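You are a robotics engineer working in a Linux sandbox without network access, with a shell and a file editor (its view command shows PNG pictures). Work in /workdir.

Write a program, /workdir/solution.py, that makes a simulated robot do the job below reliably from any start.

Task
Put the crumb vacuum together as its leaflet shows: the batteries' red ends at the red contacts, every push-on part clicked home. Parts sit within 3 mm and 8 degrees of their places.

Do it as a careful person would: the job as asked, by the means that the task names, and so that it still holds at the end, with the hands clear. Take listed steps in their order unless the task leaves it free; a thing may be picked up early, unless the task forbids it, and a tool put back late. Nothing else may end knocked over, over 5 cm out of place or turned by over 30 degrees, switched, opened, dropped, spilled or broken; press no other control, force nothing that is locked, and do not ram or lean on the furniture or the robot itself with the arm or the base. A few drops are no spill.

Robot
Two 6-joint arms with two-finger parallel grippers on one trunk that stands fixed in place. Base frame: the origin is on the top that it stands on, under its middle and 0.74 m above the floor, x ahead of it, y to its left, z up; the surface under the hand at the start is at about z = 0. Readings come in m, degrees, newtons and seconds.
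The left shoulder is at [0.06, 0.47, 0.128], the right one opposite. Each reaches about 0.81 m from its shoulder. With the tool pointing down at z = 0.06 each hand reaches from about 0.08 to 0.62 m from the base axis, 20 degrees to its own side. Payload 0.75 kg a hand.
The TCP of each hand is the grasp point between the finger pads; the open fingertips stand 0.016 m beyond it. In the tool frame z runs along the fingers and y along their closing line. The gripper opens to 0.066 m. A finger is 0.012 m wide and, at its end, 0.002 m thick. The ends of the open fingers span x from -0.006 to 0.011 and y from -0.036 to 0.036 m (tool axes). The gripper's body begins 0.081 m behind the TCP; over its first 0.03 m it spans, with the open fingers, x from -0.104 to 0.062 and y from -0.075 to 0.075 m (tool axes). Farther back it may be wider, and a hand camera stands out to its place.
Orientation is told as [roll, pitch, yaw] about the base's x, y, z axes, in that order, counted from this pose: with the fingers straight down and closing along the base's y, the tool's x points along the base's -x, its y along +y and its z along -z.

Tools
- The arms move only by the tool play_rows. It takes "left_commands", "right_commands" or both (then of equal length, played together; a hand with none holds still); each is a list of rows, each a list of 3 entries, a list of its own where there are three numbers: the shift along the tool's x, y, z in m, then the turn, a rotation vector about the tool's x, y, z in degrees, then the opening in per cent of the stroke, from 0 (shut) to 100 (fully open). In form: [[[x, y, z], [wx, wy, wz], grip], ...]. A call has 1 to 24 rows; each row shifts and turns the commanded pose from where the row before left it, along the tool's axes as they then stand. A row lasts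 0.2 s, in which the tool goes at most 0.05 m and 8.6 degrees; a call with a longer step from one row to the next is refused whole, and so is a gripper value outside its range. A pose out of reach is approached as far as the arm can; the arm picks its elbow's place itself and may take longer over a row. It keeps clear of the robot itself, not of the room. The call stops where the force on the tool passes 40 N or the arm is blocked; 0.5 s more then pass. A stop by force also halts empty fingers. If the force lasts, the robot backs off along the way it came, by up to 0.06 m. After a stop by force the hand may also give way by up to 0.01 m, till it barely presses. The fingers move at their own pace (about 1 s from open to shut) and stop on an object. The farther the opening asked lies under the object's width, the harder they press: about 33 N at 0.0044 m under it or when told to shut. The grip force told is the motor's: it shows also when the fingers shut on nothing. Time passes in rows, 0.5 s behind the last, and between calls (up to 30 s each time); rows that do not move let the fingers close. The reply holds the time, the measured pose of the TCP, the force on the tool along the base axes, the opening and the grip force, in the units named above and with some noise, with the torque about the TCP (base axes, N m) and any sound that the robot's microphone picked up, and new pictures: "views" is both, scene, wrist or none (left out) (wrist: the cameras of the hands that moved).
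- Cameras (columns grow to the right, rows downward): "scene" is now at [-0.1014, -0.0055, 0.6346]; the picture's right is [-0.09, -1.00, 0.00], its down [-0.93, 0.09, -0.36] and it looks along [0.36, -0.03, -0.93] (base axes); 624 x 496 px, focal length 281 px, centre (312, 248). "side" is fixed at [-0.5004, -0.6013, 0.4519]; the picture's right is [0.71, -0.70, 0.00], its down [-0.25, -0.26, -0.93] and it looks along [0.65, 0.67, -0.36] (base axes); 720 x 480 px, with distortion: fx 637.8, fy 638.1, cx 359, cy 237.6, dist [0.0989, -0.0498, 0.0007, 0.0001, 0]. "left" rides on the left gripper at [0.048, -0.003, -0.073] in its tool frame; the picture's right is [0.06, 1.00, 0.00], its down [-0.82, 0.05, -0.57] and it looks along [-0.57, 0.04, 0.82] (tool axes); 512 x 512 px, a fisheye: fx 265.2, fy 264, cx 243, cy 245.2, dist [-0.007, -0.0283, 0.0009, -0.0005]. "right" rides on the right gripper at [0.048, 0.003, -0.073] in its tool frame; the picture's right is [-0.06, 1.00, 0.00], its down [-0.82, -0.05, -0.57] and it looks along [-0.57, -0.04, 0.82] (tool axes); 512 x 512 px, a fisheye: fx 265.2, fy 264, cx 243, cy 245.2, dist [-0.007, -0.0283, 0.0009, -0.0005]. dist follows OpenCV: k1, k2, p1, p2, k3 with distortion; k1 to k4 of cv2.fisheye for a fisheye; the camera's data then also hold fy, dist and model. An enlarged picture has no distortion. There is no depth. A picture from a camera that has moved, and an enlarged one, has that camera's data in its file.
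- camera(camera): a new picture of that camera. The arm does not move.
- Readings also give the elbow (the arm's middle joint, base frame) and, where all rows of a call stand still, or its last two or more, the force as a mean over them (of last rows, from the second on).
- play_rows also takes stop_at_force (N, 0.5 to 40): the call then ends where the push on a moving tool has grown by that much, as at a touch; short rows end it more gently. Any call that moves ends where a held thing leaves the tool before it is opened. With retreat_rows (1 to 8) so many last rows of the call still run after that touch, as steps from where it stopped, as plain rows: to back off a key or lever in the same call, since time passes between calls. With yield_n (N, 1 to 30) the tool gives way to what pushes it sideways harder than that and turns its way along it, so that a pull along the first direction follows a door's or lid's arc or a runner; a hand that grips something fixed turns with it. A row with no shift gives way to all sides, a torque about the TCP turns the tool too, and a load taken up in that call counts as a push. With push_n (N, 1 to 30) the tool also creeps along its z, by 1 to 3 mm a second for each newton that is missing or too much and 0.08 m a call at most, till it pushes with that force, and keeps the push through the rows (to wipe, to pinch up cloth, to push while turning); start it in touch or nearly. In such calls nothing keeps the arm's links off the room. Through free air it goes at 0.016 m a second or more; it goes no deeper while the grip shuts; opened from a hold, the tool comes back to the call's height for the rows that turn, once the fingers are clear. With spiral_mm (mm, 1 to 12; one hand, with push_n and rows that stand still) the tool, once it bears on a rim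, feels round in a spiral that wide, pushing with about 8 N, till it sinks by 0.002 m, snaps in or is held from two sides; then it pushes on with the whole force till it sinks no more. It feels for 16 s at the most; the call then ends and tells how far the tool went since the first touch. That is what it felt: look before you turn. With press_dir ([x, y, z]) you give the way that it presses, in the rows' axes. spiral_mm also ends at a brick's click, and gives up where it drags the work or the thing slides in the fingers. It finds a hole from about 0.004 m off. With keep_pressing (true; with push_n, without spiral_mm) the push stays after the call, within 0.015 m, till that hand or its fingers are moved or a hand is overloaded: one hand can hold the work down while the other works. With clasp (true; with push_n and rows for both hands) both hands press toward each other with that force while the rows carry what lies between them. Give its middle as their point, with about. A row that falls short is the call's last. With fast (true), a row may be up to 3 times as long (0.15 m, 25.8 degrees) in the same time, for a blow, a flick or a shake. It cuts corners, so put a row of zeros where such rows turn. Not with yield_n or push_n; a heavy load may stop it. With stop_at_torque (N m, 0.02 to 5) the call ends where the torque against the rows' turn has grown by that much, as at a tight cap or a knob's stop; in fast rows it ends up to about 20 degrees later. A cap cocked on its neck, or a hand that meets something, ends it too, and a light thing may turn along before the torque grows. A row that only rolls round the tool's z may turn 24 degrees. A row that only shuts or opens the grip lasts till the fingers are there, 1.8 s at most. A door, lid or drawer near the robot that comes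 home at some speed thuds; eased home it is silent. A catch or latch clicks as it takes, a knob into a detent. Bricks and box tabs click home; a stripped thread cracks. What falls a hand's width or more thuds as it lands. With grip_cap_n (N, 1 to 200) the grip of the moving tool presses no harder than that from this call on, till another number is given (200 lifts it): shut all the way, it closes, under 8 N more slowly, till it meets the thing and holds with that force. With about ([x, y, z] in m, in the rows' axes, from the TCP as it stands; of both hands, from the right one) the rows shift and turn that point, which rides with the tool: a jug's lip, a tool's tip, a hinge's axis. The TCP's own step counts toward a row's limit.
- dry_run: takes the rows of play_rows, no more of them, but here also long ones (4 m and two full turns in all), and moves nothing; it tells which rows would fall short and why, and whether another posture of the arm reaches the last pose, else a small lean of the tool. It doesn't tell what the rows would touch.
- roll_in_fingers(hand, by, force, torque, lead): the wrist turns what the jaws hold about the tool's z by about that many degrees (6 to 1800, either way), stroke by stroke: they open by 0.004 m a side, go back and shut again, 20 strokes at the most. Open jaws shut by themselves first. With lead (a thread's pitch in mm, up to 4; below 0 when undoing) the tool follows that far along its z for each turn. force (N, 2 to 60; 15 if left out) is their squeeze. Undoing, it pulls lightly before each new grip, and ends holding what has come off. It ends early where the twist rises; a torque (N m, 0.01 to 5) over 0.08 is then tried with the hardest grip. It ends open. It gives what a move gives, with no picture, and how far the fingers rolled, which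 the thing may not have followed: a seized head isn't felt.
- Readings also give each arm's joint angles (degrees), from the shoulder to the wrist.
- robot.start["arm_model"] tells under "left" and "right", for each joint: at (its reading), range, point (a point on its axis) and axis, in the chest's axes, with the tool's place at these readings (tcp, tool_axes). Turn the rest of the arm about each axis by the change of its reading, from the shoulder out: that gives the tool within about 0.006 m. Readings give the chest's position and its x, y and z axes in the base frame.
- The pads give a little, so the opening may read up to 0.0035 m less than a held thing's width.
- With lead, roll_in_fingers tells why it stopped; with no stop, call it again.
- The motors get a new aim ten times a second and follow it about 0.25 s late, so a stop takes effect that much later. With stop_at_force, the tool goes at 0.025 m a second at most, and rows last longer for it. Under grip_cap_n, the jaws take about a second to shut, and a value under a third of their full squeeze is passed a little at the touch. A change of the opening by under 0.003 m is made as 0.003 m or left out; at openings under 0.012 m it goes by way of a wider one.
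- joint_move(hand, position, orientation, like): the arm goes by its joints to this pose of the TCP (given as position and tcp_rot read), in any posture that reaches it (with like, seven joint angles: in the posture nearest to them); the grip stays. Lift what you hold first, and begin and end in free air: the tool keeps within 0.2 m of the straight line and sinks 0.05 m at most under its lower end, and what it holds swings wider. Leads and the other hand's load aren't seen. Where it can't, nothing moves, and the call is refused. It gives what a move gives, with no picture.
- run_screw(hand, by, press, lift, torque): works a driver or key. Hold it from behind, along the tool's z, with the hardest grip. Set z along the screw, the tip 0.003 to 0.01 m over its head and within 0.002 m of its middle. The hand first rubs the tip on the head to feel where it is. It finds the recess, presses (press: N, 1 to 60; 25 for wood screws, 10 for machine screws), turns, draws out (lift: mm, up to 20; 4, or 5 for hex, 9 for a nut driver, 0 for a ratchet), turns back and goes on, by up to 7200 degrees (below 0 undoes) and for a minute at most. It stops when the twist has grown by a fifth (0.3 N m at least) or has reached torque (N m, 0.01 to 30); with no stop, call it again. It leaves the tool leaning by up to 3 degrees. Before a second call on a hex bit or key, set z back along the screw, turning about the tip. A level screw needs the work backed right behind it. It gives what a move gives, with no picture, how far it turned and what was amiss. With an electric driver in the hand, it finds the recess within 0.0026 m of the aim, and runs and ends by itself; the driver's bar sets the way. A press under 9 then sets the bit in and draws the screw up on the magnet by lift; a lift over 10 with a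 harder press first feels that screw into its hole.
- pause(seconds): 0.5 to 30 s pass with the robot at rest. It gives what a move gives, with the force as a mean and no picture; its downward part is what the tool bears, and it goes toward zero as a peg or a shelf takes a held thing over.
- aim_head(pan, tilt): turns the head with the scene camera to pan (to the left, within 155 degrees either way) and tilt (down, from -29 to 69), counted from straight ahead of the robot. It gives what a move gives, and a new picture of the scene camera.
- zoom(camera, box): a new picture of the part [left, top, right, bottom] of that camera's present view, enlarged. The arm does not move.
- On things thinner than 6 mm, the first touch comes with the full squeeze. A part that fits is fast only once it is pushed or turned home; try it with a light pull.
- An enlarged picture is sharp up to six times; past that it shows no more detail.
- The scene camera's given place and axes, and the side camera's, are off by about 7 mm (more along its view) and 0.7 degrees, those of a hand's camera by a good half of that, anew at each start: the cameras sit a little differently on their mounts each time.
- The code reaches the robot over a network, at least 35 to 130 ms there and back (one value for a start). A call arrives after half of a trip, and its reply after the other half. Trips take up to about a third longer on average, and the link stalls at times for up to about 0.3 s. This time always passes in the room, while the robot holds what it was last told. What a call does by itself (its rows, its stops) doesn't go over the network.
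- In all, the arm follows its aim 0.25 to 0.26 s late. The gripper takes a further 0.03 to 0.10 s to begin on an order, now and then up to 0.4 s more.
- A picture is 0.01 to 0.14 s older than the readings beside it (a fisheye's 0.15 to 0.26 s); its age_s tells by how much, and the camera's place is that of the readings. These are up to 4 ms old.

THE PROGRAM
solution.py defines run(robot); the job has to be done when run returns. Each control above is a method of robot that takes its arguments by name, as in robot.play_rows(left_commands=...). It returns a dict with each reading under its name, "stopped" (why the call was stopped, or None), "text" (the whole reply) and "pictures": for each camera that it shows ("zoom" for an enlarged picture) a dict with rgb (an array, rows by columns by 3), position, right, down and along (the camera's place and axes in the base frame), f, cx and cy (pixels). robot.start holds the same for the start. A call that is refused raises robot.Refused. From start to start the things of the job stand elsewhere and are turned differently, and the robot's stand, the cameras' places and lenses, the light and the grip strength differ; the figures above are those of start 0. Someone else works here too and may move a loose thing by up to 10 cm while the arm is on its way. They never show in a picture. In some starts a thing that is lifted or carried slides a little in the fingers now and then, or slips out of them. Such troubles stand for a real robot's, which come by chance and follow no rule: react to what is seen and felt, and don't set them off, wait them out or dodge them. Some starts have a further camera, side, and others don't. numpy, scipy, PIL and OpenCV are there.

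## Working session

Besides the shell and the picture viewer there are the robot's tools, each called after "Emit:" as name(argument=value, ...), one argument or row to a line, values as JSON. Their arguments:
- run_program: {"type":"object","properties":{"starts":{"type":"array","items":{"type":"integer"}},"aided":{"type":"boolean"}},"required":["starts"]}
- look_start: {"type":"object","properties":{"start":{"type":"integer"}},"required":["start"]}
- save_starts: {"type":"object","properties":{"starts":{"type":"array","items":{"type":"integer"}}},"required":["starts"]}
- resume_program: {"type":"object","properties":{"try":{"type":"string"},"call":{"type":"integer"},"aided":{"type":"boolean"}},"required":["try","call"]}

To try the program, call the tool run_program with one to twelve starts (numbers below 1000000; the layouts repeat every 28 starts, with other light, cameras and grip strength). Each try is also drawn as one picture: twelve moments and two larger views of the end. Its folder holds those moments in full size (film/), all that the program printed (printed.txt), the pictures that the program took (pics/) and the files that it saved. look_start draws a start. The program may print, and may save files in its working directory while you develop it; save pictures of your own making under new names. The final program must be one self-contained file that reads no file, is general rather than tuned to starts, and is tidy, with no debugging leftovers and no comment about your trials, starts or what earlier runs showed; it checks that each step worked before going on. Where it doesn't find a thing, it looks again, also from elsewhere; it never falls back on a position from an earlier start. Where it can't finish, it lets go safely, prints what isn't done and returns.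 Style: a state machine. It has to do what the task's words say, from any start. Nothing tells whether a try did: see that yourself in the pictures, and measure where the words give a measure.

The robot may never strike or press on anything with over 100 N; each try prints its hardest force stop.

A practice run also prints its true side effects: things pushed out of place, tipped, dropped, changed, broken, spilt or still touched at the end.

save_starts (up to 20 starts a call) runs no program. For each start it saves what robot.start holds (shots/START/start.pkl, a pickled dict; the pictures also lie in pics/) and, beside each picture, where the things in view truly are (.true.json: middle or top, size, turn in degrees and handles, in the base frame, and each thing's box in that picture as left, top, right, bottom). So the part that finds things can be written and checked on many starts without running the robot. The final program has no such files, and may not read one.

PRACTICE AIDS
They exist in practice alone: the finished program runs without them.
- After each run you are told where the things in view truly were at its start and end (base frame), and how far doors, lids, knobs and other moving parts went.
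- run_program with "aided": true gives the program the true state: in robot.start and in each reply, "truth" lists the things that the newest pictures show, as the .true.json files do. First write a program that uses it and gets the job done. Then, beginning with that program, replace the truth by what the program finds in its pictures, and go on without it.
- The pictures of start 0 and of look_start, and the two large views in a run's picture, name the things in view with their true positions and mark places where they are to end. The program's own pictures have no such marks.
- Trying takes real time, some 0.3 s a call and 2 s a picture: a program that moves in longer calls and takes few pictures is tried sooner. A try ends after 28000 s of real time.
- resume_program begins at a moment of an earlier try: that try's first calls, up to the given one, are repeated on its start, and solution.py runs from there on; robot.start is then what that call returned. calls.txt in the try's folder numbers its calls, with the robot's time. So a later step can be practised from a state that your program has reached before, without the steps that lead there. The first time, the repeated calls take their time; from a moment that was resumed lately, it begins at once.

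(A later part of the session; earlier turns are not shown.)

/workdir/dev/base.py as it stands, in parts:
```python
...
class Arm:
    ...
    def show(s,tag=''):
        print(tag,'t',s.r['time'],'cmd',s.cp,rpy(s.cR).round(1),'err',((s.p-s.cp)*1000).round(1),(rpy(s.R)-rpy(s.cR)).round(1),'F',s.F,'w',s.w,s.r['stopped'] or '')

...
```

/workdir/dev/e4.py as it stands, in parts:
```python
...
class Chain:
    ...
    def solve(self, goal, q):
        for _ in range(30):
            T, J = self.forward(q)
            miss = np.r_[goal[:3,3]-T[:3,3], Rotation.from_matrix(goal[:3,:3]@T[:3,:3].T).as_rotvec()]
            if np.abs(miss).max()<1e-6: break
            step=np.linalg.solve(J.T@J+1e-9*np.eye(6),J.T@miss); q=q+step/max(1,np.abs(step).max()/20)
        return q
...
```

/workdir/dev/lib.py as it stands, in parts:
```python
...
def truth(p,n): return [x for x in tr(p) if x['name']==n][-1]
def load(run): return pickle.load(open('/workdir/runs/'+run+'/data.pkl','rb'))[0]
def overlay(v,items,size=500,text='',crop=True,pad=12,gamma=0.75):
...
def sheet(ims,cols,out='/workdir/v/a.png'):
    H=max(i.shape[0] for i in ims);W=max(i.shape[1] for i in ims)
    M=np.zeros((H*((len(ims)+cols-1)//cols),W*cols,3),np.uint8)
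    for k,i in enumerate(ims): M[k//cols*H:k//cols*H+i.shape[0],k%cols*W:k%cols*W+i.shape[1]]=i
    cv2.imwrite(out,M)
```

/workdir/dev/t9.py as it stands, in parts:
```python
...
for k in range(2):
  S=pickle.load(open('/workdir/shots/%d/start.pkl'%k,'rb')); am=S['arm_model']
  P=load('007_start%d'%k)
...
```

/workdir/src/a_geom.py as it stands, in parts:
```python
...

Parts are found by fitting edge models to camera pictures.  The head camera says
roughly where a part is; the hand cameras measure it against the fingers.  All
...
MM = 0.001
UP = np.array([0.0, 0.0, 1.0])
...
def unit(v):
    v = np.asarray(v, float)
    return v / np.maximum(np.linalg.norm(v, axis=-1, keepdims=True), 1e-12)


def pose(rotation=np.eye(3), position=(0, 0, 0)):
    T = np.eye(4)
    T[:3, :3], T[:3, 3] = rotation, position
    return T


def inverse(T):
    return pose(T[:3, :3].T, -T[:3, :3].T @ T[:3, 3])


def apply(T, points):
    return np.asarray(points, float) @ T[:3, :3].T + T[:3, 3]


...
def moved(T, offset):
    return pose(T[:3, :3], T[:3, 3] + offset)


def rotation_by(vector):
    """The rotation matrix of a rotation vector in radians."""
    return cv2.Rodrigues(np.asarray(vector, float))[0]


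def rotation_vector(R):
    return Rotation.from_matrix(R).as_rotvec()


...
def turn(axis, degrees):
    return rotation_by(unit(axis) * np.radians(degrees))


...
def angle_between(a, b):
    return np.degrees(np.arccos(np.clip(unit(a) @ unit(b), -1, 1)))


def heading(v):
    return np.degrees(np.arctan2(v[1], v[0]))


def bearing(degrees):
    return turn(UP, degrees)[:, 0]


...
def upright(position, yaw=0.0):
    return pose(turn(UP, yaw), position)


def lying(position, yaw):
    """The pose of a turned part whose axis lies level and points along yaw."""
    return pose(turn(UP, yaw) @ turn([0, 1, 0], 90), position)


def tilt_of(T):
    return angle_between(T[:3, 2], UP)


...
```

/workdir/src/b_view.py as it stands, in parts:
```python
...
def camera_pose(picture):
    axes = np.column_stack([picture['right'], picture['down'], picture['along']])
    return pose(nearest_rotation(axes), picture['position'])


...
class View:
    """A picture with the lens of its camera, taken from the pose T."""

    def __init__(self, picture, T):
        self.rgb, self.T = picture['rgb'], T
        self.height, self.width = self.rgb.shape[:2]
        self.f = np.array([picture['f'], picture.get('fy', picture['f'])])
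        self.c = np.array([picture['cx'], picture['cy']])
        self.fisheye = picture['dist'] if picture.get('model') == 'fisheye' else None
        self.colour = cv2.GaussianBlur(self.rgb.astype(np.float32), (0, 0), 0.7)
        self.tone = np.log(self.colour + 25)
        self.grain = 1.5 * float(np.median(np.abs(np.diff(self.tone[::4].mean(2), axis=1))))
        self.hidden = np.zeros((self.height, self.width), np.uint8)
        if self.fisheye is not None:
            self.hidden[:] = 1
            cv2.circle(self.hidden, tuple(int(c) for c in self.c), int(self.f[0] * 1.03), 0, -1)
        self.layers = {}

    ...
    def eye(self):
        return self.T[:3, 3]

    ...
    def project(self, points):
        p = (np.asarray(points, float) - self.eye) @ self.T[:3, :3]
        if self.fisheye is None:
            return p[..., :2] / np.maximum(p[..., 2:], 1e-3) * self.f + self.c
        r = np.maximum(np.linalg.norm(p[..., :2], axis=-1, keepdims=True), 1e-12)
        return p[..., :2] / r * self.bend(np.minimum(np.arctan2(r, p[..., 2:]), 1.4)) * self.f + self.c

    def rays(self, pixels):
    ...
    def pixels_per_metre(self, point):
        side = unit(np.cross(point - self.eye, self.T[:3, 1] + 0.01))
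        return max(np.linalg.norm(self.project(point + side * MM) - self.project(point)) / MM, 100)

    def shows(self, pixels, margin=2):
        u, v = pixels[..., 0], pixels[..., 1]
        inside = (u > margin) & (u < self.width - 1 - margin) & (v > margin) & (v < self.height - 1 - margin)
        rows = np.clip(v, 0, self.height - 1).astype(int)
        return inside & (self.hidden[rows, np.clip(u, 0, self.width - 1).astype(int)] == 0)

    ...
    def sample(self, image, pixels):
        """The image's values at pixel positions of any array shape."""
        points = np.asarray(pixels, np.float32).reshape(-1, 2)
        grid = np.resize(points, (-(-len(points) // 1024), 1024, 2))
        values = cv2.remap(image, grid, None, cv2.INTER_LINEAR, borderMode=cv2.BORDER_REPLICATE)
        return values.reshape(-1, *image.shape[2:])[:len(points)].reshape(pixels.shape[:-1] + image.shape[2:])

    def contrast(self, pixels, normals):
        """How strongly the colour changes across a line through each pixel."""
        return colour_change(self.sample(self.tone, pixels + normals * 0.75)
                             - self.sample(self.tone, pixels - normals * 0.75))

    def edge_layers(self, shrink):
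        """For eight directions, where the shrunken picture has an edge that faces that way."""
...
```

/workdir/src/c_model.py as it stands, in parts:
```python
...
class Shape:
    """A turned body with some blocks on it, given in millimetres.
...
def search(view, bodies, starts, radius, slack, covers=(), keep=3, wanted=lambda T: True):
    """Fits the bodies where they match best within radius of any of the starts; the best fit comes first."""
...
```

View /workdir/v/a.png

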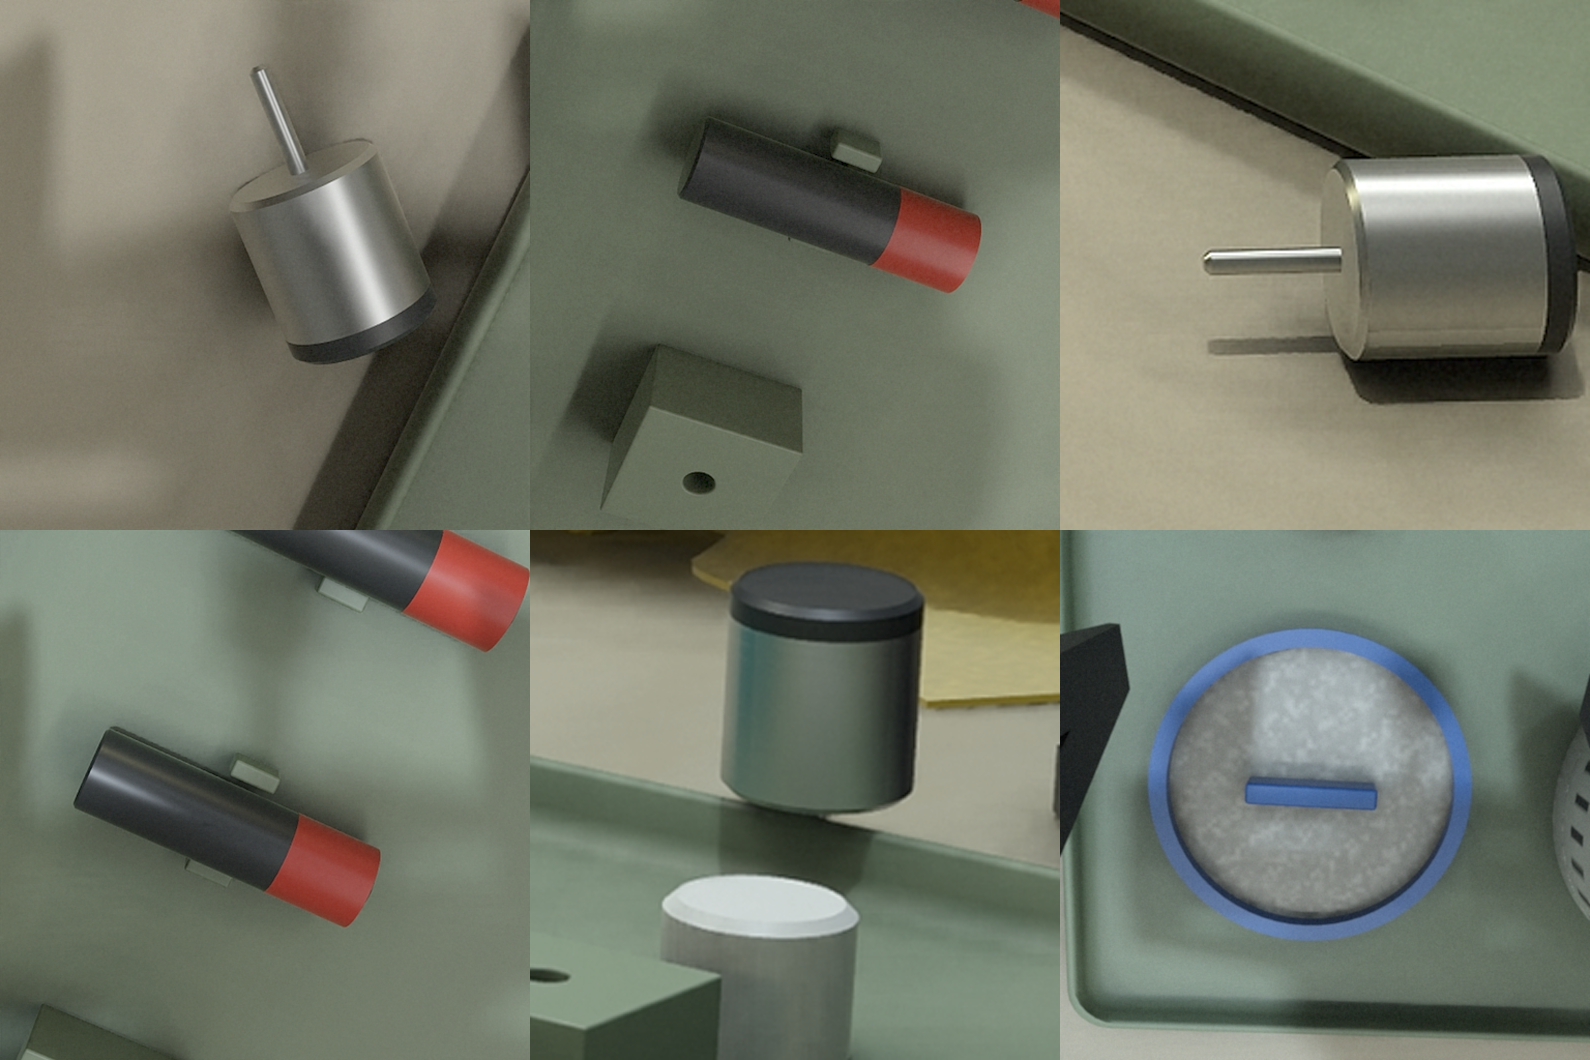

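```bash
cd /workdir && cat > src/d_parts.py <<'EOF'
# ---------------------------------------------------------------- the parts

def mirrored(points):
    return [(sx * x, sy * y, z) for x, y, z in points for sx in (-1, 1) for sy in (-1, 1)]


def top_edges(middle, half):
    corners = [np.add(middle, np.multiply(half, s)) for s in ((1, 1, 1), (-1, 1, 1), (-1, -1, 1), (1, -1, 1))]
    return list(zip(corners, corners[1:] + corners[:1]))


def spokes(count, inner, outer, height, half_width):
    return [tuple(turn(UP, 360 * k / count) @ (r, side * half_width, height) for r in (inner, outer))
            for k in range(count) for side in (-1, 1)]


CONTACTS = [(middle, (6, 1.4, 6)) for middle in mirrored([(28, 27.4, 19.9)])]
GUIDES = [((x, 0, 17.4), (1.2, 4, 3.5)) for x in (-36.7, -19.3, 19.3, 36.7)]
BAR = ((0, 0, 7.6), (18, 3, 4.4))

POT = Shape(
    [(7.7, 0), (49, 0), (52, 3), (52, 34), (49, 34), (49, 42), (46.4, 42), (45.4, 41), (45.4, 29), (41.8, 29),
     (41.8, 26), (48, 26), (48, 3), (11.1, 3), (11.1, 18), (7.7, 18)],
    rings=[(52, 34), (49, 34), (49, 42), (46.4, 42), (45.4, 41), (45.4, 29), (41.8, 29), (41.8, 26), (11.1, 18),
           (7.7, 18)],
    sides=[(52, 4, 33)])
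VALVE = Shape(
    [(11.4, 0), (14.8, 0), (14.8, 8.8), (13.8, 10), (0, 10), (0, 7), (11.4, 7)],
    rings=[(14.8, 8.8), (14.8, 0), (13.8, 10)], sides=[(14.8, 1, 8)])
FILTER = Shape(
    [(0, 0), (44.7, 0), (44.7, 8), (39.8, 8), (39.8, 3.2), (0, 3.2)],
    rings=[(44.7, 8), (39.8, 8), (39.8, 3.2), (44.7, 0)],
    blocks=[BAR], lines=top_edges(*BAR) + top_edges((0, 0, 3.3), (18, 3, 0)))
HOUSING = Shape(
    [(49.3, 0), (53, 0), (53, 32), (50.3, 32), (49.3, 31), (49.3, 12), (15.8, 12), (15.8, 8.6), (49.3, 8.6)],
    rings=[(53, 32), (50.3, 32), (49.3, 31), (49.3, 12), (53, 0), (15.8, 12)], sides=[(53, 1, 31)])
FAN = Shape(
    [(2.85, 0), (27.9, 0), (27.9, 3), (7.05, 3), (7.05, 17), (3.9, 17), (2.85, 16)],
    rings=[(27.9, 3), (7.05, 17), (3.9, 17), (2.85, 16), (27.9, 0)], lines=spokes(8, 10, 27, 11, 1))
DECK = Shape(
    [(2.8, 11), (45, 11), (45, 0), (48.8, 0), (48.8, 4.9), (52.8, 4.9), (52.8, 7.9), (48.9, 7.9), (48.9, 11.9),
     (47.1, 13.9), (15.6, 13.9), (15.6, 28.9), (13.7, 28.9), (12.5, 27.7), (12.5, 13.9), (2.8, 13.9)],
    rings=[(52.8, 4.9), (52.8, 7.9), (48.9, 7.9), (48.9, 11.9), (47.1, 13.9), (15.6, 28.9), (13.7, 28.9),
           (12.5, 27.7), (2.8, 13.9), (15.6, 13.9)],
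    blocks=CONTACTS + GUIDES, lines=[edge for block in CONTACTS + GUIDES for edge in top_edges(*block)])
MOTOR = Shape(
    [(0, -18), (1.5, -18), (1.5, 0), (11, 0), (12, 1), (12, 25), (11, 26), (0, 26)],
    rings=[(11, 0), (12, 1), (12, 22), (12, 25), (11, 26), (1.5, -17.5)], sides=[(12, 2, 24), (1.5, -17, -1)])
BATTERY = Shape(
    [(0, -25), (7, -25), (7, 25), (0, 25)], rings=[(7, -24.6), (7, 11), (7, 24.6)], sides=[(7, -24, 24)])
SHELL = Shape(
    [(49.3, 0), (52.8, 0), (52.8, 21.8), (20.9, 37.8), (20.9, 49.9), (12.9, 49.9), (11.9, 48.9), (11.9, 37.9),
     (0, 37.9), (0, 34), (20, 34), (49.3, 20)],
    rings=[(52.8, 21.8), (52.8, 0), (20.9, 37.8), (20.9, 49.9), (12.9, 49.9), (11.9, 48.9), (11.9, 37.9)],
    sides=[(52.8, 1, 21), (20.9, 39, 49)])
BUTTON = Shape(
    [(0, 0), (10, 0), (11.45, 1.4), (11.45, 18.5), (9.95, 20), (0, 20)],
    rings=[(11.45, 18.5), (9.95, 20), (11.45, 1.4)], sides=[(11.45, 2, 18)])


EOF
sed -i 's/def __init__(self, picture, T):/def __init__(self, picture, T):/' src/b_view.py
cat >> dev/lib.py <<'EOF'
def V(p): return View(p,camera_pose(p))
I4=np.eye(4)
EOF
cat > dev/t10.py <<'EOF'
exec(open('/workdir/dev/lib.py').read())
D=load('006_start0')+load('006_start13'); ims=[]
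for i,p in enumerate(D):
    if p['tag'].startswith('raw'): continue
    n=p['tag'].split(' ',1)[-1]
    if n not in('small motor','red-tipped battery','mesh filter','fan wheel','battery deck'): continue
    if n in('mesh filter','fan wheel','battery deck') and not(p['tag'].startswith('zoom') and i>71): continue
    v=V(p); t=truth(p,n); c=np.array(t['centre']); t0=time.time()
    S={'small motor':MOTOR,'red-tipped battery':BATTERY,'mesh filter':FILTER,'fan wheel':FAN,'battery deck':DECK}[n]
    if t['tilt']>45: starts=[lying(c+[0,0,dz],y) for y in range(0,360,15) for dz in(-.008,0,.008)]
    else: starts=[upright([c[0],c[1],t['foot_top_z'][0]+dz+(.018 if S is MOTOR else 0)],y) for y in range(0,180,15) for dz in(-.008,0,.008)]
    F=search(v,[(S,I4)],starts,0.03,(10,10,10,8,10 if t['tilt']<45 else 0),keep=5); f=F[0]
    print(i,p['tag'],[round(x.support,2) for x in F],f.T[:3,3],round(tilt_of(f.T),1),'%.1fs'%(time.time()-t0))
    ims.append(overlay(v,[([(S,I4)],f.T)],320,'%d %.2f'%(i,f.support)))
sheet(ims,5)
EOF
time python3 dev/t10.py
```

```text
17 scene small motor [0.59, 0.59, 0.55, 0.47, 0.44] [ 0.0156 -0.2487  0.0223] 90.6 1.5s
18 side small motor [0.64, 0.63, 0.61, 0.4, 0.36] [ 0.0146 -0.2652  0.0132] 90.5 1.4s
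19 scene red-tipped battery [0.77, 0.58, 0.58, 0.57, 0.57] [ 0.1099 -0.206   0.0062] 90.6 1.0s
20 side red-tipped battery [0.62, 0.51, 0.5, 0.42, 0.35] [ 0.1214 -0.2035 -0.0001] 87.9 1.1s
64 zoom small motor [0.34, 0.31, 0.27, 0.24, 0.2] [ 0.0148 -0.2481  0.0025] 91.2 0.8s
66 zoom small motor [0.33, 0.26, 0.22, 0.17, 0.16] [ 0.015  -0.2454  0.0163] 90.7 0.6s
68 zoom red-tipped battery [0.39, 0.35, 0.31, 0.25, 0.25] [ 0.1048 -0.1948  0.0098] 86.9 0.5s
70 zoom red-tipped battery [0.59, 0.59, 0.45, 0.32, 0.28] [ 0.1085 -0.1985  0.0079] 89.5 0.5s
88 scene small motor [0.78, 0.77, 0.77, 0.77, 0.77] [ 0.1484 -0.3725  0.0211] 1.1 0.6s
89 side small motor [0.64, 0.64, 0.64, 0.64, 0.63] [ 0.1565 -0.3672  0.0187] 2.6 0.4s
90 scene red-tipped battery [0.59, 0.57, 0.56, 0.4, 0.4] [ 0.1044 -0.2058  0.0129] 91.1 0.7s
91 side red-tipped battery [0.42, 0.39, 0.37, 0.26, 0.25] [ 0.1284 -0.1765  0.0267] 89.2 0.9s
99 zoom mesh filter [0.82, 0.78, 0.78, 0.38, 0.34] [0.1805 0.1689 0.0015] 1.1 0.5s
101 zoom mesh filter [0.88, 0.88, 0.8, 0.79, 0.79] [ 0.1802  0.1709 -0.0002] 1.6 0.5s
103 zoom mesh filter [0.82, 0.76, 0.76, 0.46, 0.29] [0.1797 0.1661 0.0029] 1.0 0.5s
111 zoom fan wheel [0.52, 0.52, 0.52, 0.23, 0.22] [0.0738 0.2896 0.0009] 1.1 0.5s
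113 zoom fan wheel [0.56, 0.56, 0.56, 0.43, 0.24] [0.075  0.2906 0.001 ] 2.0 0.5s
119 zoom battery deck [0.76, 0.75, 0.74, 0.74, 0.74] [ 0.2412 -0.1572  0.0092] 0.6 1.0s
121 zoom battery deck [0.83, 0.81, 0.81, 0.81, 0.38] [ 0.2428 -0.1568  0.0105] 1.7 1.2s
123 zoom battery deck [0.54, 0.35, 0.33, 0.31, 0.24] [ 0.2424 -0.1598  0.0054] 0.8 1.4s
135 zoom small motor [0.84, 0.84, 0.84, 0.84, 0.84] [ 0.1531 -0.3685  0.0262] 3.6 0.6s
137 zoom red-tipped battery [0.74, 0.71, 0.64, 0.64, 0.34] [ 0.1053 -0.1997  0.0175] 88.4 0.6s
139 zoom red-tipped battery [0.72, 0.7, 0.6, 0.58, 0.39] [ 0.1063 -0.2027  0.0149] 86.5 0.5s
real	0m19.494s
user	0m19.044s
sys	0m0.713s
```

View /workdir/v/a.png

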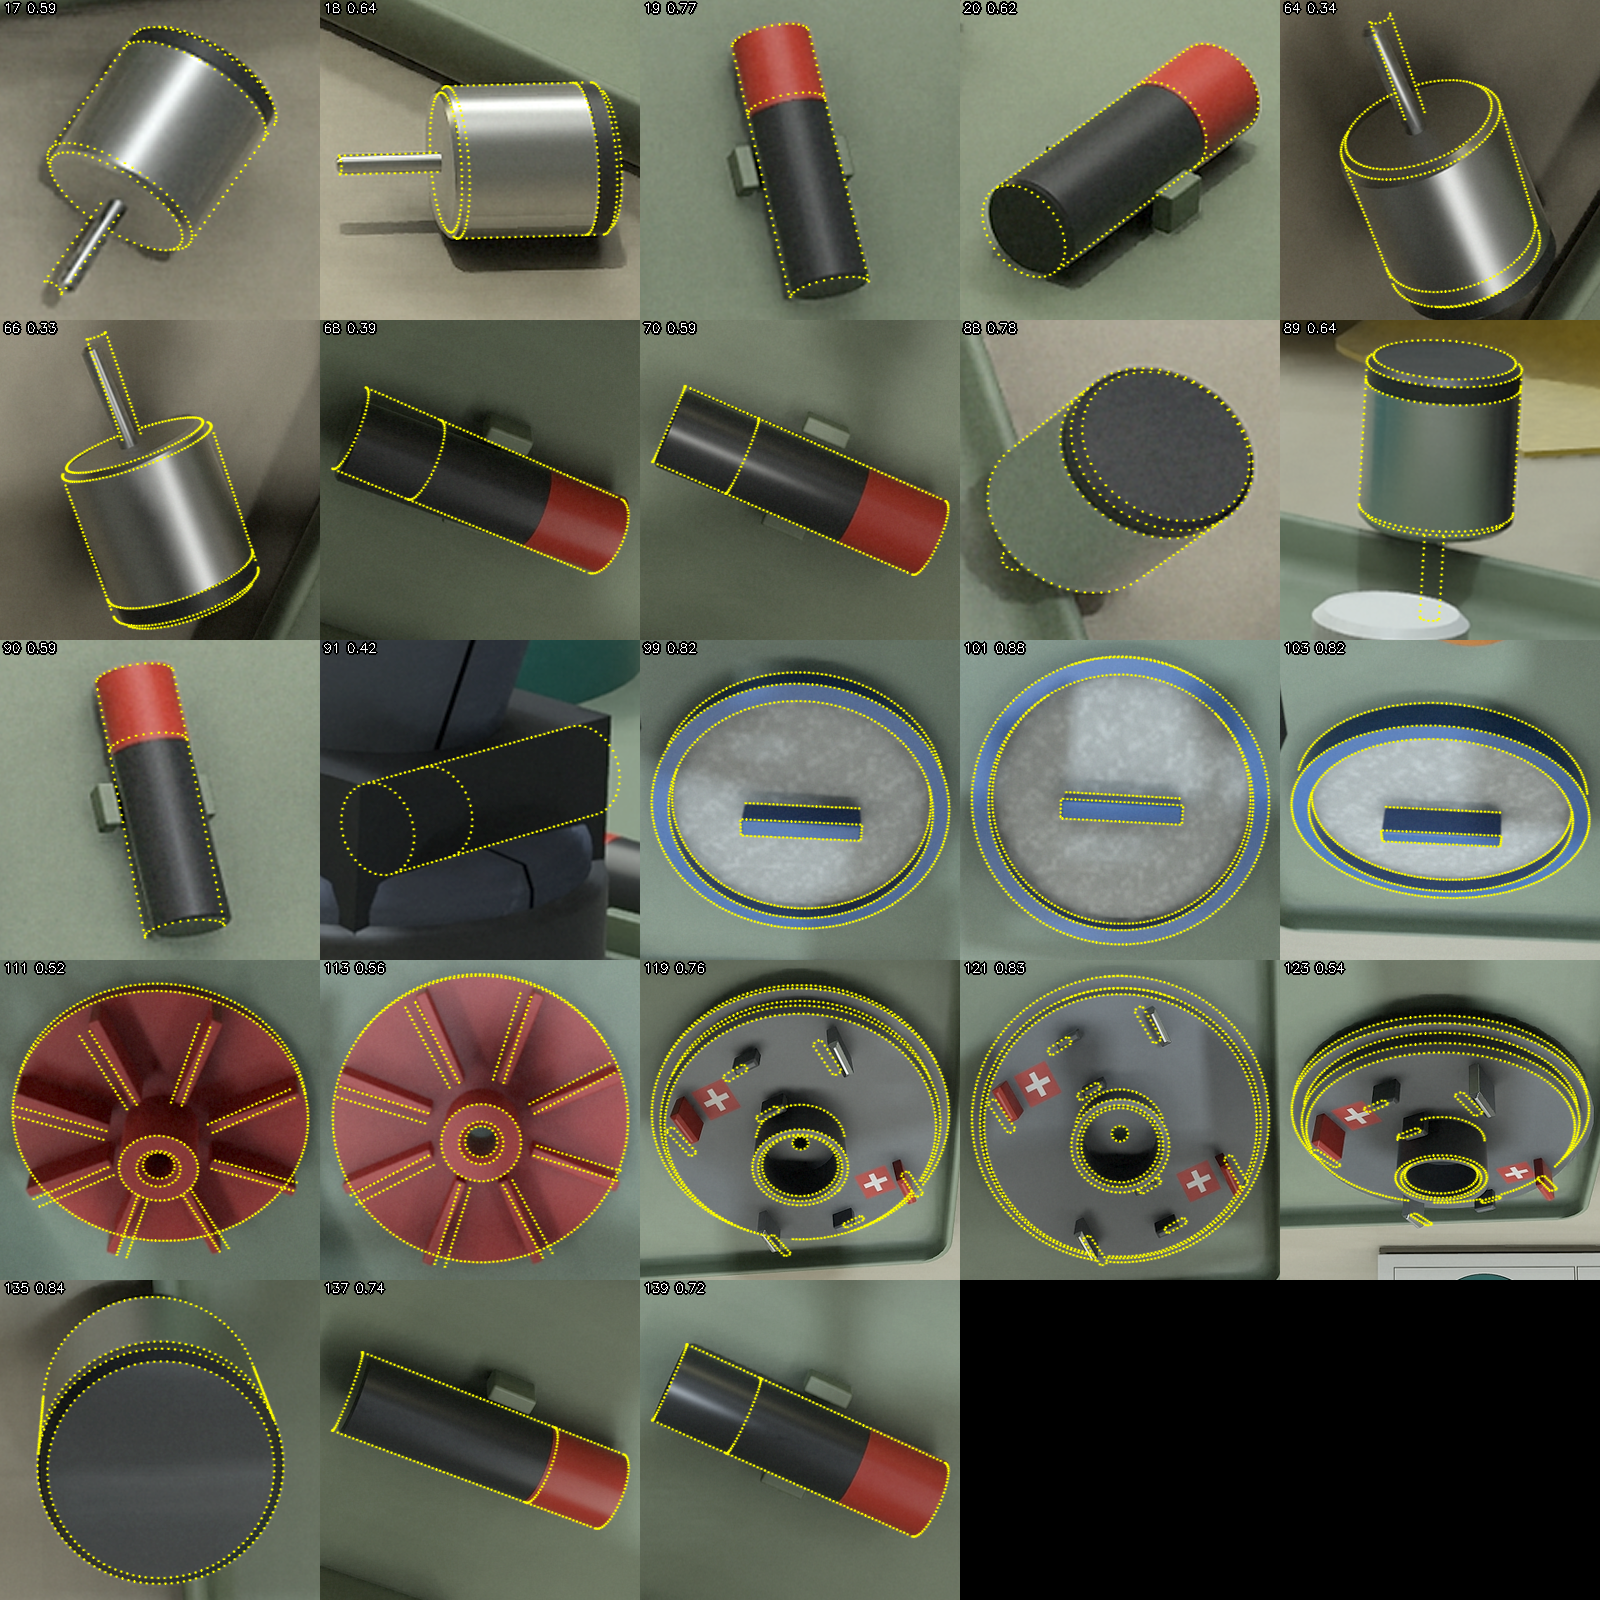

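```bash
cd /workdir && cat > src/c_model.py <<'EOF'
# ---------------------------------------------------------------- edge models

class Shape:
    """A turned body with some blocks on it, given in millimetres.

    outline: (radius, height) corners of the section; rings: the circular edges that show;
    sides: (radius, from, to) of the cylinders whose flanks show; blocks: (middle, half size);
    lines: (from, to) of further straight edges, which repeat every period degrees round the axis.
    """

    def __init__(self, outline, rings, sides=(), blocks=(), lines=(), period=0):
        corners = np.array(outline, float).reshape(-1, 2) * MM
        self.faces = np.stack([corners, np.roll(corners, -1, 0)], 1)
        self.rings = np.array(rings, float).reshape(-1, 2) * MM
        self.sides = np.array(sides, float).reshape(-1, 3) * MM
        self.blocks = np.array(blocks, float).reshape(-1, 2, 3) * MM
        self.lines = np.array(lines, float).reshape(-1, 2, 3) * MM
        self.period = period
        self.radius, self.top = corners.max(0)
        self.bottom = corners[:, 1].min()
        self.middle = (self.top + self.bottom) / 2 * UP
        self.size = np.hypot(self.radius, self.top - self.middle[2])
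        self.turned = Shape(outline, rings, sides) if period else self

    def edges(self, eye, spacing):
        """Points on the edges and the edges' directions there, for a camera at eye."""
        points, tangents, lines = [], [], list(self.lines)
        for r, z in self.rings:
            a = np.linspace(0, 2 * np.pi, max(8, int(2 * np.pi * r / spacing)), endpoint=False)
            points.append(np.column_stack([r * np.cos(a), r * np.sin(a), z + 0 * a]))
            tangents.append(np.column_stack([-np.sin(a), np.cos(a), 0 * a]))
        for r, low, high in self.sides:
            if np.hypot(*eye[:2]) > 1.5 * r:
                for sign in (-1, 1):
                    out = bearing(heading(eye) + sign * np.degrees(np.arccos(r / np.hypot(*eye[:2])))) * r
                    lines.append((out + low * UP, out + high * UP))
        if lines:
            p, t = along_lines(lines, spacing)
            points.append(p)
            tangents.append(t)
        return np.concatenate(points), np.concatenate(tangents)

    def covers(self, points, eye, gap=1.0 * MM):
        """Which of the points this body hides from a camera at eye."""
        d = unit(eye - points)
        with np.errstate(all='ignore'):
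            (r0, z0), (r1, z1) = self.faces[:, 0].T[..., None], self.faces[:, 1].T[..., None]
            pp, pd, dd = (points[:, :2] ** 2).sum(1), (points[:, :2] * d[:, :2]).sum(1), (d[:, :2] ** 2).sum(1)
            t = (z0 - points[:, 2]) / d[:, 2]
            r = np.sqrt(pp + 2 * t * pd + t * t * dd)
            hit = ((z0 == z1) & (t > gap) & ((r - r0) * (r - r1) < 0)).any(0)
            slope = (r1 - r0) / (z1 - z0)
            base, rate = r0 + slope * (points[:, 2] - z0), slope * d[:, 2]
            a, b, c = dd - rate ** 2, pd - base * rate, pp - base ** 2
            for sign in (-1, 1):
                t = (-b + sign * np.sqrt(b * b - a * c)) / a
                z = points[:, 2] + t * d[:, 2]
                hit |= ((t > gap) & ((z - z0) * (z - z1) < 0)).any(0)
            for middle, half in self.blocks:
                ends = np.sort([(middle - half - points) / d, (middle + half - points) / d], 0)
                hit |= ends[1].min(1) > np.maximum(ends[0].max(1), 0) + gap / 2
        return hit


def along_lines(lines, spacing):
    """Points spread over straight lines, and the lines' directions there."""
    points, tangents = [], []
    for a, b in lines:
        n = max(1, int(np.linalg.norm(b - a) / spacing))
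        points.append(a + (np.arange(n)[:, None] + 0.5) / n * (b - a))
        tangents.append(np.tile(unit(b - a), (n, 1)))
    return np.concatenate(points), np.concatenate(tangents)


def unhidden(view, points, covers):
    """Which of the points the view shows past the covers, a list of (shape, pose)."""
    seen = view.shows(view.project(points))
    for shape, place in covers:
        back = inverse(place)
        seen[seen] = ~shape.covers(apply(back, points[seen]), apply(back, view.eye))
    return seen


def visible_edges(view, shape, T, covers=(), spacing=4.0):
    """Those edge points of the shape, in its own frame, that the view can show."""
    step = max(spacing / view.pixels_per_metre(apply(T, shape.middle)), 0.5 * MM)
    points, tangents = shape.edges(apply(inverse(T), view.eye), step)
    seen = unhidden(view, apply(T, points), [(shape, T), *covers])
    return points[seen], tangents[seen]


def drawn(view, T, points, tangents):
    """Where edge points fall in the picture, and the edges' normals there."""
    pixels = view.project(apply(T, points))
    along = unit(view.project(apply(T, points + tangents * 0.1 * MM)) - pixels)
    return pixels, along[..., ::-1] * [1, -1]


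def nearest_edges(view, pixels, normals, reach):
    """For each pixel, the way along its normal to the likeliest edge, and that edge's strength."""
    coarse = max(1.0, reach / 4)
    steps = np.arange(-np.ceil(reach / coarse) - 1, np.ceil(reach / coarse) + 1.1, 0.5) * coarse
    line = pixels[:, None] + steps[:, None] * normals[:, None]
    along = normals[:, None, ::-1] * [1.3, -1.3] * coarse
    c = sum(view.contrast(line + k * along, normals[:, None] * coarse) for k in (-1, 0, 1)) / 3
    left, mid, right = c[:, :-2], c[:, 1:-1], c[:, 2:]
    strength = np.tanh(np.maximum(mid - view.grain, 0) / (0.06 * coarse))
    score = (mid >= left) * (mid > right) * strength * np.exp(-0.5 * (steps[1:-1] / (0.6 * reach)) ** 2)
    rows, k = np.arange(len(pixels)), score.argmax(1)
    a, b, c = left[rows, k], mid[rows, k], right[rows, k]
    way = steps[1:-1][k] + 0.25 * coarse * np.clip((a - c) / np.minimum(a - 2 * b + c, -1e-9), -1, 1)
    return way, strength[rows, k] * (score[rows, k] > 0)


class Fit:
    """A pose found by fitting: the share of the model's edges that the picture bears out, their
    number, and what the picture tells of the pose (the inverse of its covariance)."""

    def __init__(self, T, support=0.0, count=0, information=np.zeros((6, 6))):
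        self.T, self.support, self.count, self.information = T, support, count, information


def fit(view, shape, start, slack, covers=(), reach=1.5 * MM, prior=None):
    """Moves the shape from the pose start till its edges lie on the picture's.

    slack: how far the pose may lie from prior (or start): (x, y, z) in mm along the view's
    reference axes, then tilt and spin in degrees, across and about the shape's own axis.
    """
    T, prior = start.copy(), start if prior is None else prior
    sigma = np.concatenate([np.array(slack[:3]) * MM, np.radians([slack[3], slack[3], slack[4]])]) + 1e-7
    scale = view.pixels_per_metre(apply(T, shape.middle))
    fine = max(2.0, 0.3 * MM * scale)
    for span in np.geomspace(max(reach * scale, 1.5 * fine), fine, 6):
        points, tangents = visible_edges(view, shape, T, covers, max(4.0, span))
        if len(points) < 10:
            return Fit(T)
        pixels, normals = drawn(view, T, points, tangents)
        way, strength = nearest_edges(view, pixels, normals, span)
        goal = pixels + way[:, None] * normals
        world = apply(T, points)
        slope = np.stack([((view.project(world + e * 1e-5) - pixels) * normals).sum(1) for e in np.eye(3)], 1) / 1e-5
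        J = np.hstack([slope, np.cross(points, slope @ T[:3, :3])])
        for width in (0.6, 0.45, 0.35, 0.3):
            miss = ((goal - view.project(apply(T, points))) * normals).sum(1)
            Jw = J.T * strength / (1 + (miss / (width * span)) ** 2) ** 2 / fine ** 2
            off = np.concatenate([prior[:3, 3] - T[:3, 3], rotation_vector(T[:3, :3].T @ prior[:3, :3])])
            step = np.linalg.solve(Jw @ J + np.diag(sigma ** -2), Jw @ miss + off / sigma ** 2)
            T = pose(T[:3, :3] @ rotation_by(step[3:]), T[:3, 3] + step[:3])
    return Fit(T, float(np.mean(strength * np.exp(-0.5 * (miss / (0.4 * fine)) ** 2))), len(points), Jw @ J)


def spun(view, shape, T, covers=()):
    """T turned about the shape's axis till its straight edges match the picture best."""
    points, tangents = along_lines(shape.lines, 2 * MM)
    blur = max(1.0, 0.4 * MM * view.pixels_per_metre(T[:3, 3]))

    def match(turned):
        pixels, normals = drawn(view, turned, points, tangents)
        change = view.contrast(pixels, normals * blur) - view.contrast(pixels, normals[:, ::-1] * [blur, -blur])
        return np.sum(np.tanh(change / 0.1) * unhidden(view, apply(turned, points), covers))

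    return max((T @ upright((0, 0, 0), angle) for angle in np.arange(0, shape.period, 1.5)), key=match)


def slide(view, shape, start, radius, covers=()):
    """Slides the shape's edges over the picture, up to radius from start.  Gives the two best
    matches as (score, pose); a pose keeps its height where the camera looks down on it."""
    middle = apply(start, shape.middle)
    scale = view.pixels_per_metre(middle)
    shrink = int(np.clip(shape.size * scale // 30, 1, 5))
    points, tangents = visible_edges(view, shape, start, covers, 2.5 * shrink)
    if len(points) < 10:
        return []
    chosen = np.linspace(0, len(points) - 1, min(len(points), 120)).astype(int)
    pixels, normals = drawn(view, start, points[chosen], tangents[chosen])
    layers = view.edge_layers(shrink)
    n = int(min(radius * scale / shrink + 1, 80))
    total = np.zeros((2 * n + 1, 2 * n + 1), np.float32)
    facing = np.round(np.arctan2(normals[:, 1], normals[:, 0]) * 8 / np.pi).astype(int) % 8
    for (u, v), k in zip(np.round((pixels + 0.5) / shrink - 0.5).astype(int) - n, facing):
        patch = layers[k, max(v, 0):v + 2 * n + 1, max(u, 0):u + 2 * n + 1]
        top, left = max(-v, 0), max(-u, 0)
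        total[top:top + patch.shape[0], left:left + patch.shape[1]] += patch
    matches, sight = [], middle - view.eye
    keep = UP if abs(unit(sight)[2]) > 0.5 else unit(sight)
    for _ in range(2):
        _, score, _, at = cv2.minMaxLoc(total)
        ray = view.rays(view.project(middle) + (np.array(at) - n) * shrink)
        matches.append((score / len(pixels), moved(start, ray * (sight @ keep) / (ray @ keep) - sight)))
        cv2.circle(total, at, 4, -len(pixels), -1)
    return matches


def best_matches(view, shape, starts, radius, covers=(), keep=3, wanted=lambda T: True):
    """The few wanted poses, within radius of any of the starts, where the shape's edges match best."""
    matches = sorted((m for T in starts for m in slide(view, shape, T, radius, covers)), key=lambda m: -m[0])
    poses = []
    for _, T in matches[:40 * keep]:
        new = all(angle_between(T[:3, 2], other[:3, 2]) > 12 or np.linalg.norm((T - other)[:3, 3]) > 2 * MM
                  for other in poses)
        if new and wanted(T):
            poses.append(T)
            if len(poses) == keep:
                break
    return poses


def search(view, shape, starts, radius, slack, covers=(), keep=3, wanted=lambda T: True):
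    """The best fit of the shape, at any spin, within radius of any of the starts."""
    poses = best_matches(view, shape.turned, starts, radius, covers, keep, wanted)
    fits = [fit(view, shape.turned, T, (*slack[:4], 0), covers) for T in poses]
    best = max(fits, key=lambda f: f.support, default=Fit(starts[0]))
    if shape.period and best.count:
        best = fit(view, shape, spun(view, shape, best.T, covers), (*slack[:4], 3), covers, 0.7 * MM)
    return best


EOF
python3 - <<'EOF'
s=open('/workdir/src/d_parts.py').read()
s=s.replace("top_edges((0, 0, 3.3), (18, 3, 0)))","top_edges((0, 0, 3.3), (18, 3, 0)), period=180)")
s=s.replace("lines=spokes(8, 10, 27, 11, 1))","lines=spokes(8, 10, 27, 11, 1), period=45)")
s=s.replace("for edge in top_edges(*block)])","for edge in top_edges(*block)], period=180)")
open('/workdir/src/d_parts.py','w').write(s)
s=open('/workdir/dev/lib.py').read()
open('/workdir/dev/lib.py','w').write(s)
s=open('/workdir/dev/t10.py').read()
s=s.replace("for y in range(0,180,15) for dz","for y in [0] for dz").replace("F=search(v,[(S,I4)],starts,0.03,(10,10,10,8,10 if t['tilt']<45 else 0),keep=5); f=F[0]","w=lambda T: S is not BATTERY or np.ptp(v.sample(v.tone,v.project(apply(T,[[0,0,.018]]))))>.3\n    f=search(v,S,starts,0.03,(10,10,10,4,0),keep=5,wanted=w); F=[f]").replace("[([(S,I4)],f.T)]","[(S,f.T)]").replace("range(0,360,15)","range(0,360,10)")
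open('/workdir/dev/t10.py','w').write(s)
EOF
time python3 dev/t10.py
```

```text
17 scene small motor [0.64] [ 0.0147 -0.2476  0.0253] 89.2 0.9s
18 side small motor [0.66] [ 0.01   -0.2678  0.017 ] 91.7 0.9s
19 scene red-tipped battery [0.68] [ 0.1086 -0.206   0.0063] 90.4 0.8s
20 side red-tipped battery [0.7] [ 0.1098 -0.2112  0.0083] 89.5 0.9s
64 zoom small motor [0.54] [ 0.0128 -0.2453  0.0102] 89.2 1.1s
66 zoom small motor [0.57] [ 0.0146 -0.2456  0.0168] 89.4 1.1s
68 zoom red-tipped battery [0.78] [ 0.1059 -0.1967  0.0073] 90.7 0.8s
70 zoom red-tipped battery [0.75] [ 0.1086 -0.1986  0.0079] 90.4 0.7s
88 scene small motor [0.79] [ 0.1484 -0.3726  0.021 ] 1.1 0.3s
89 side small motor [0.65] [ 0.1573 -0.3684  0.0183] 2.6 0.4s
90 scene red-tipped battery [0.58] [ 0.1068 -0.2079  0.0061] 90.1 0.8s
91 side red-tipped battery [0.2] [ 0.1256 -0.1941  0.0461] 89.6 0.7s
99 zoom mesh filter [0.82] [0.1805 0.1689 0.0015] 1.2 0.7s
101 zoom mesh filter [0.88] [ 0.1802  0.171  -0.0001] 1.6 0.7s
103 zoom mesh filter [0.83] [0.1797 0.1661 0.0029] 1.0 0.7s
111 zoom fan wheel [0.57] [0.0738 0.2897 0.0009] 1.0 0.5s
113 zoom fan wheel [0.75] [0.075  0.2905 0.0009] 2.0 0.5s
119 zoom battery deck [0.8] [ 0.2412 -0.1572  0.0092] 0.6 1.1s
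121 zoom battery deck [0.86] [ 0.2428 -0.1568  0.0105] 1.7 0.9s
123 zoom battery deck [0.41] [ 0.235  -0.1568  0.0112] 0.9 1.0s
135 zoom small motor [0.85] [ 0.1532 -0.3685  0.0261] 3.5 0.4s
137 zoom red-tipped battery [0.74] [ 0.1053 -0.1997  0.0176] 88.7 0.8s
139 zoom red-tipped battery [0.76] [ 0.106  -0.2024  0.0159] 92.6 0.8s
real	0m19.572s
user	0m18.787s
sys	0m0.523s
```

View /workdir/v/a.png

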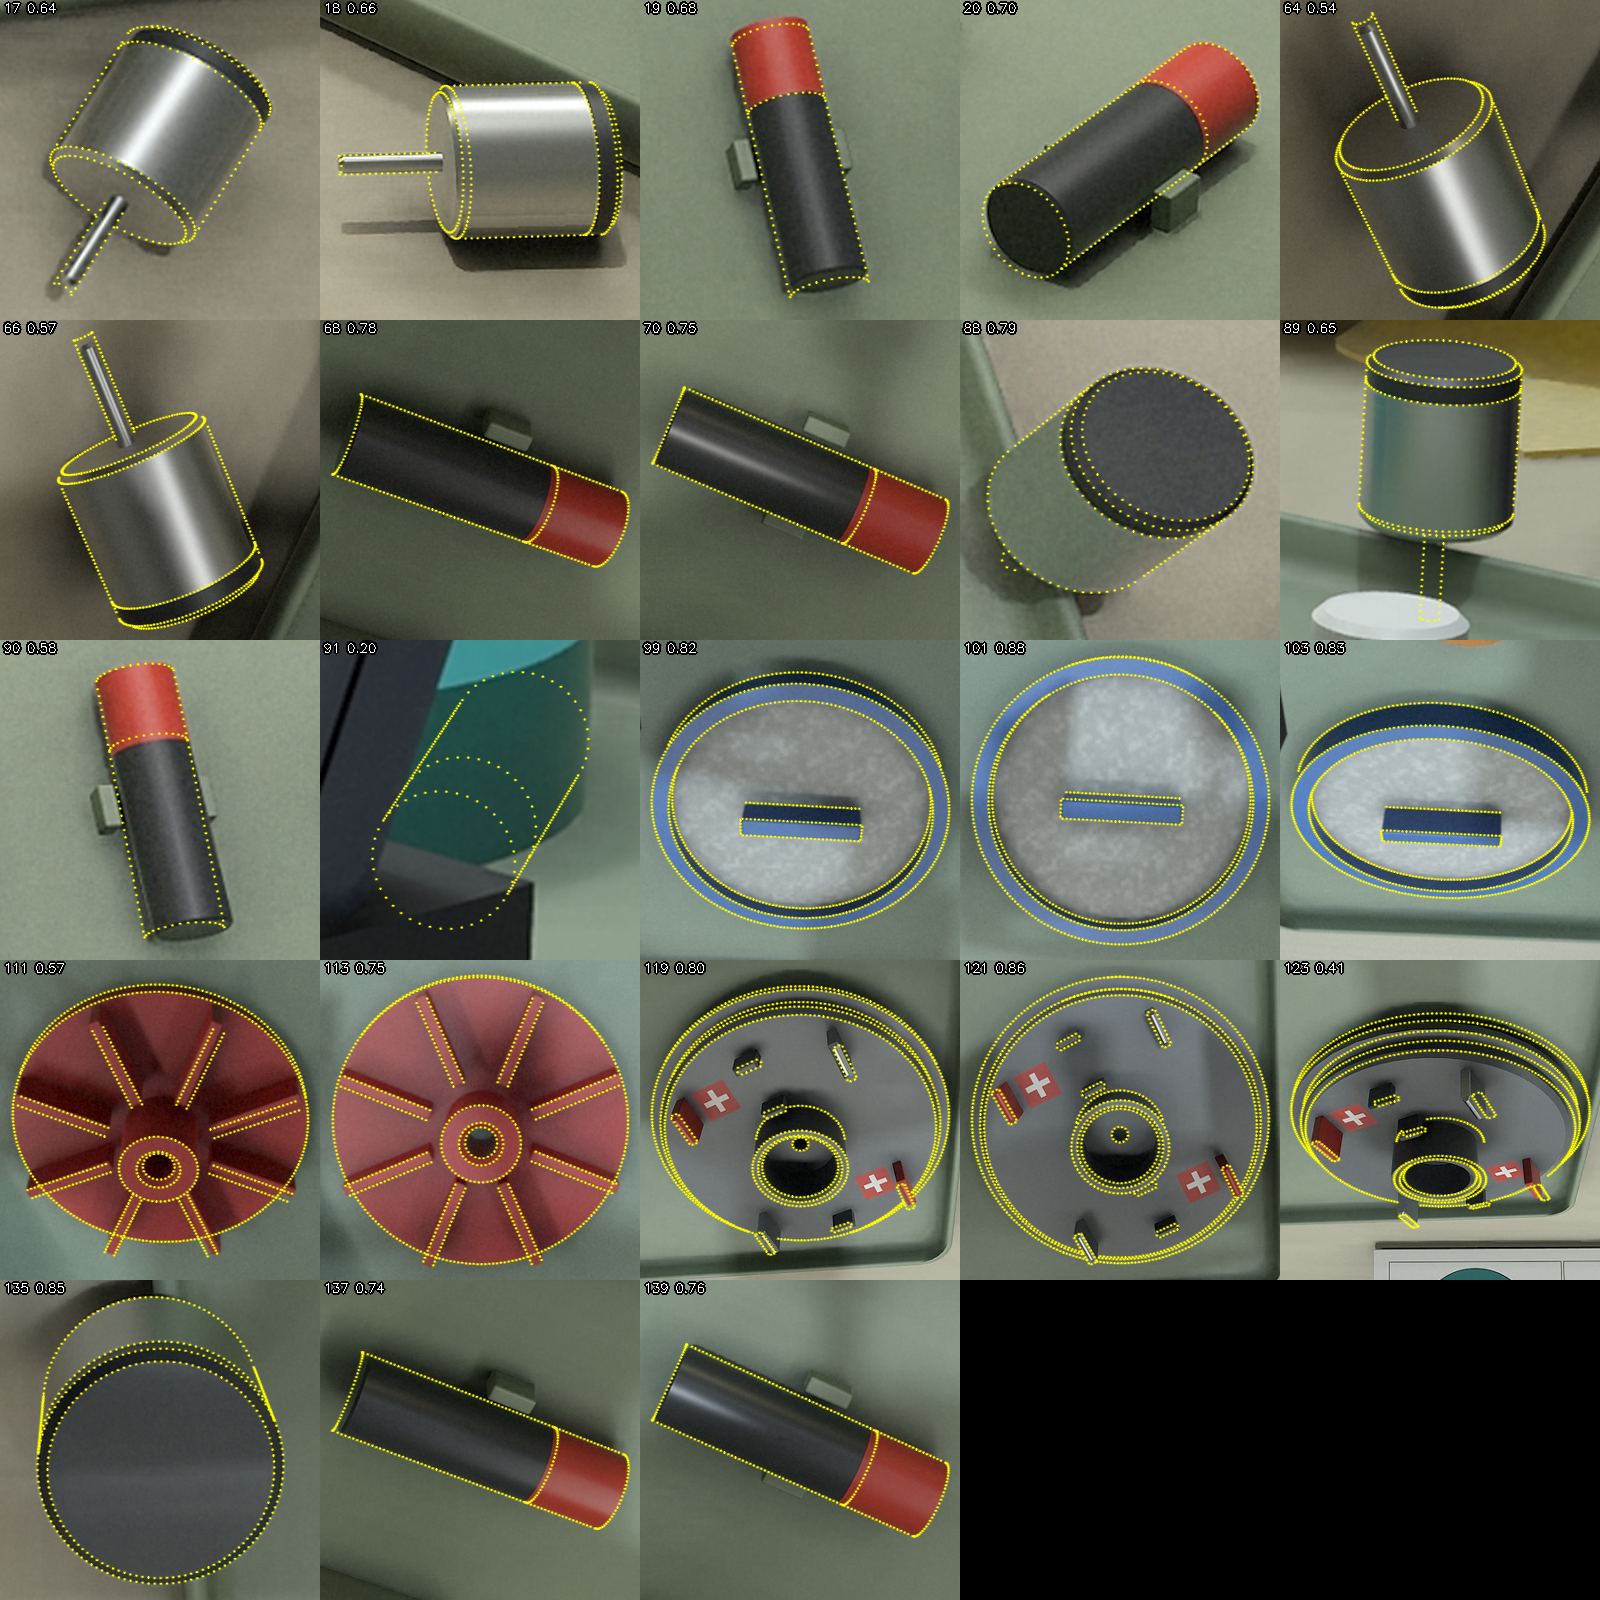

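```bash
cd /workdir && cat > dev/t11.py <<'EOF'
exec(open('/workdir/dev/lib.py').read())
sys.path.insert(0,'/workdir'); import tt2
ims=[]
for s in range(28):
    S=pickle.load(open('shots/%d/start.pkl'%s,'rb')); v=V(S['pictures']['scene']); T=tt2.truth(s)
    m=[t for t in T if t['name']=='small motor'][0]; c=np.array(m['centre'])
    g=(np.arange(-114,114)+.5)*0.8*MM; y,x=np.meshgrid(-g,-g)
    P=np.dstack([x+c[0],y+c[1],x*0+0.01]); px=v.project(P).astype(np.float32)
    im=cv2.remap(v.rgb[...,::-1].copy(),px[...,0],px[...,1],cv2.INTER_CUBIC); im=(255*(im/255.)**.75).astype(np.uint8)
    d=c[:2]-[.06,-.47]
    cv2.putText(im,'%d (%d,%d) d%d'%(s,c[0]*1e3,c[1]*1e3,np.hypot(*d)*1e3),(2,12),0,.42,(255,0,0),1); ims.append(im)
sheet(ims,7)
EOF
python3 dev/t11.py
```

```text
(no output)
```

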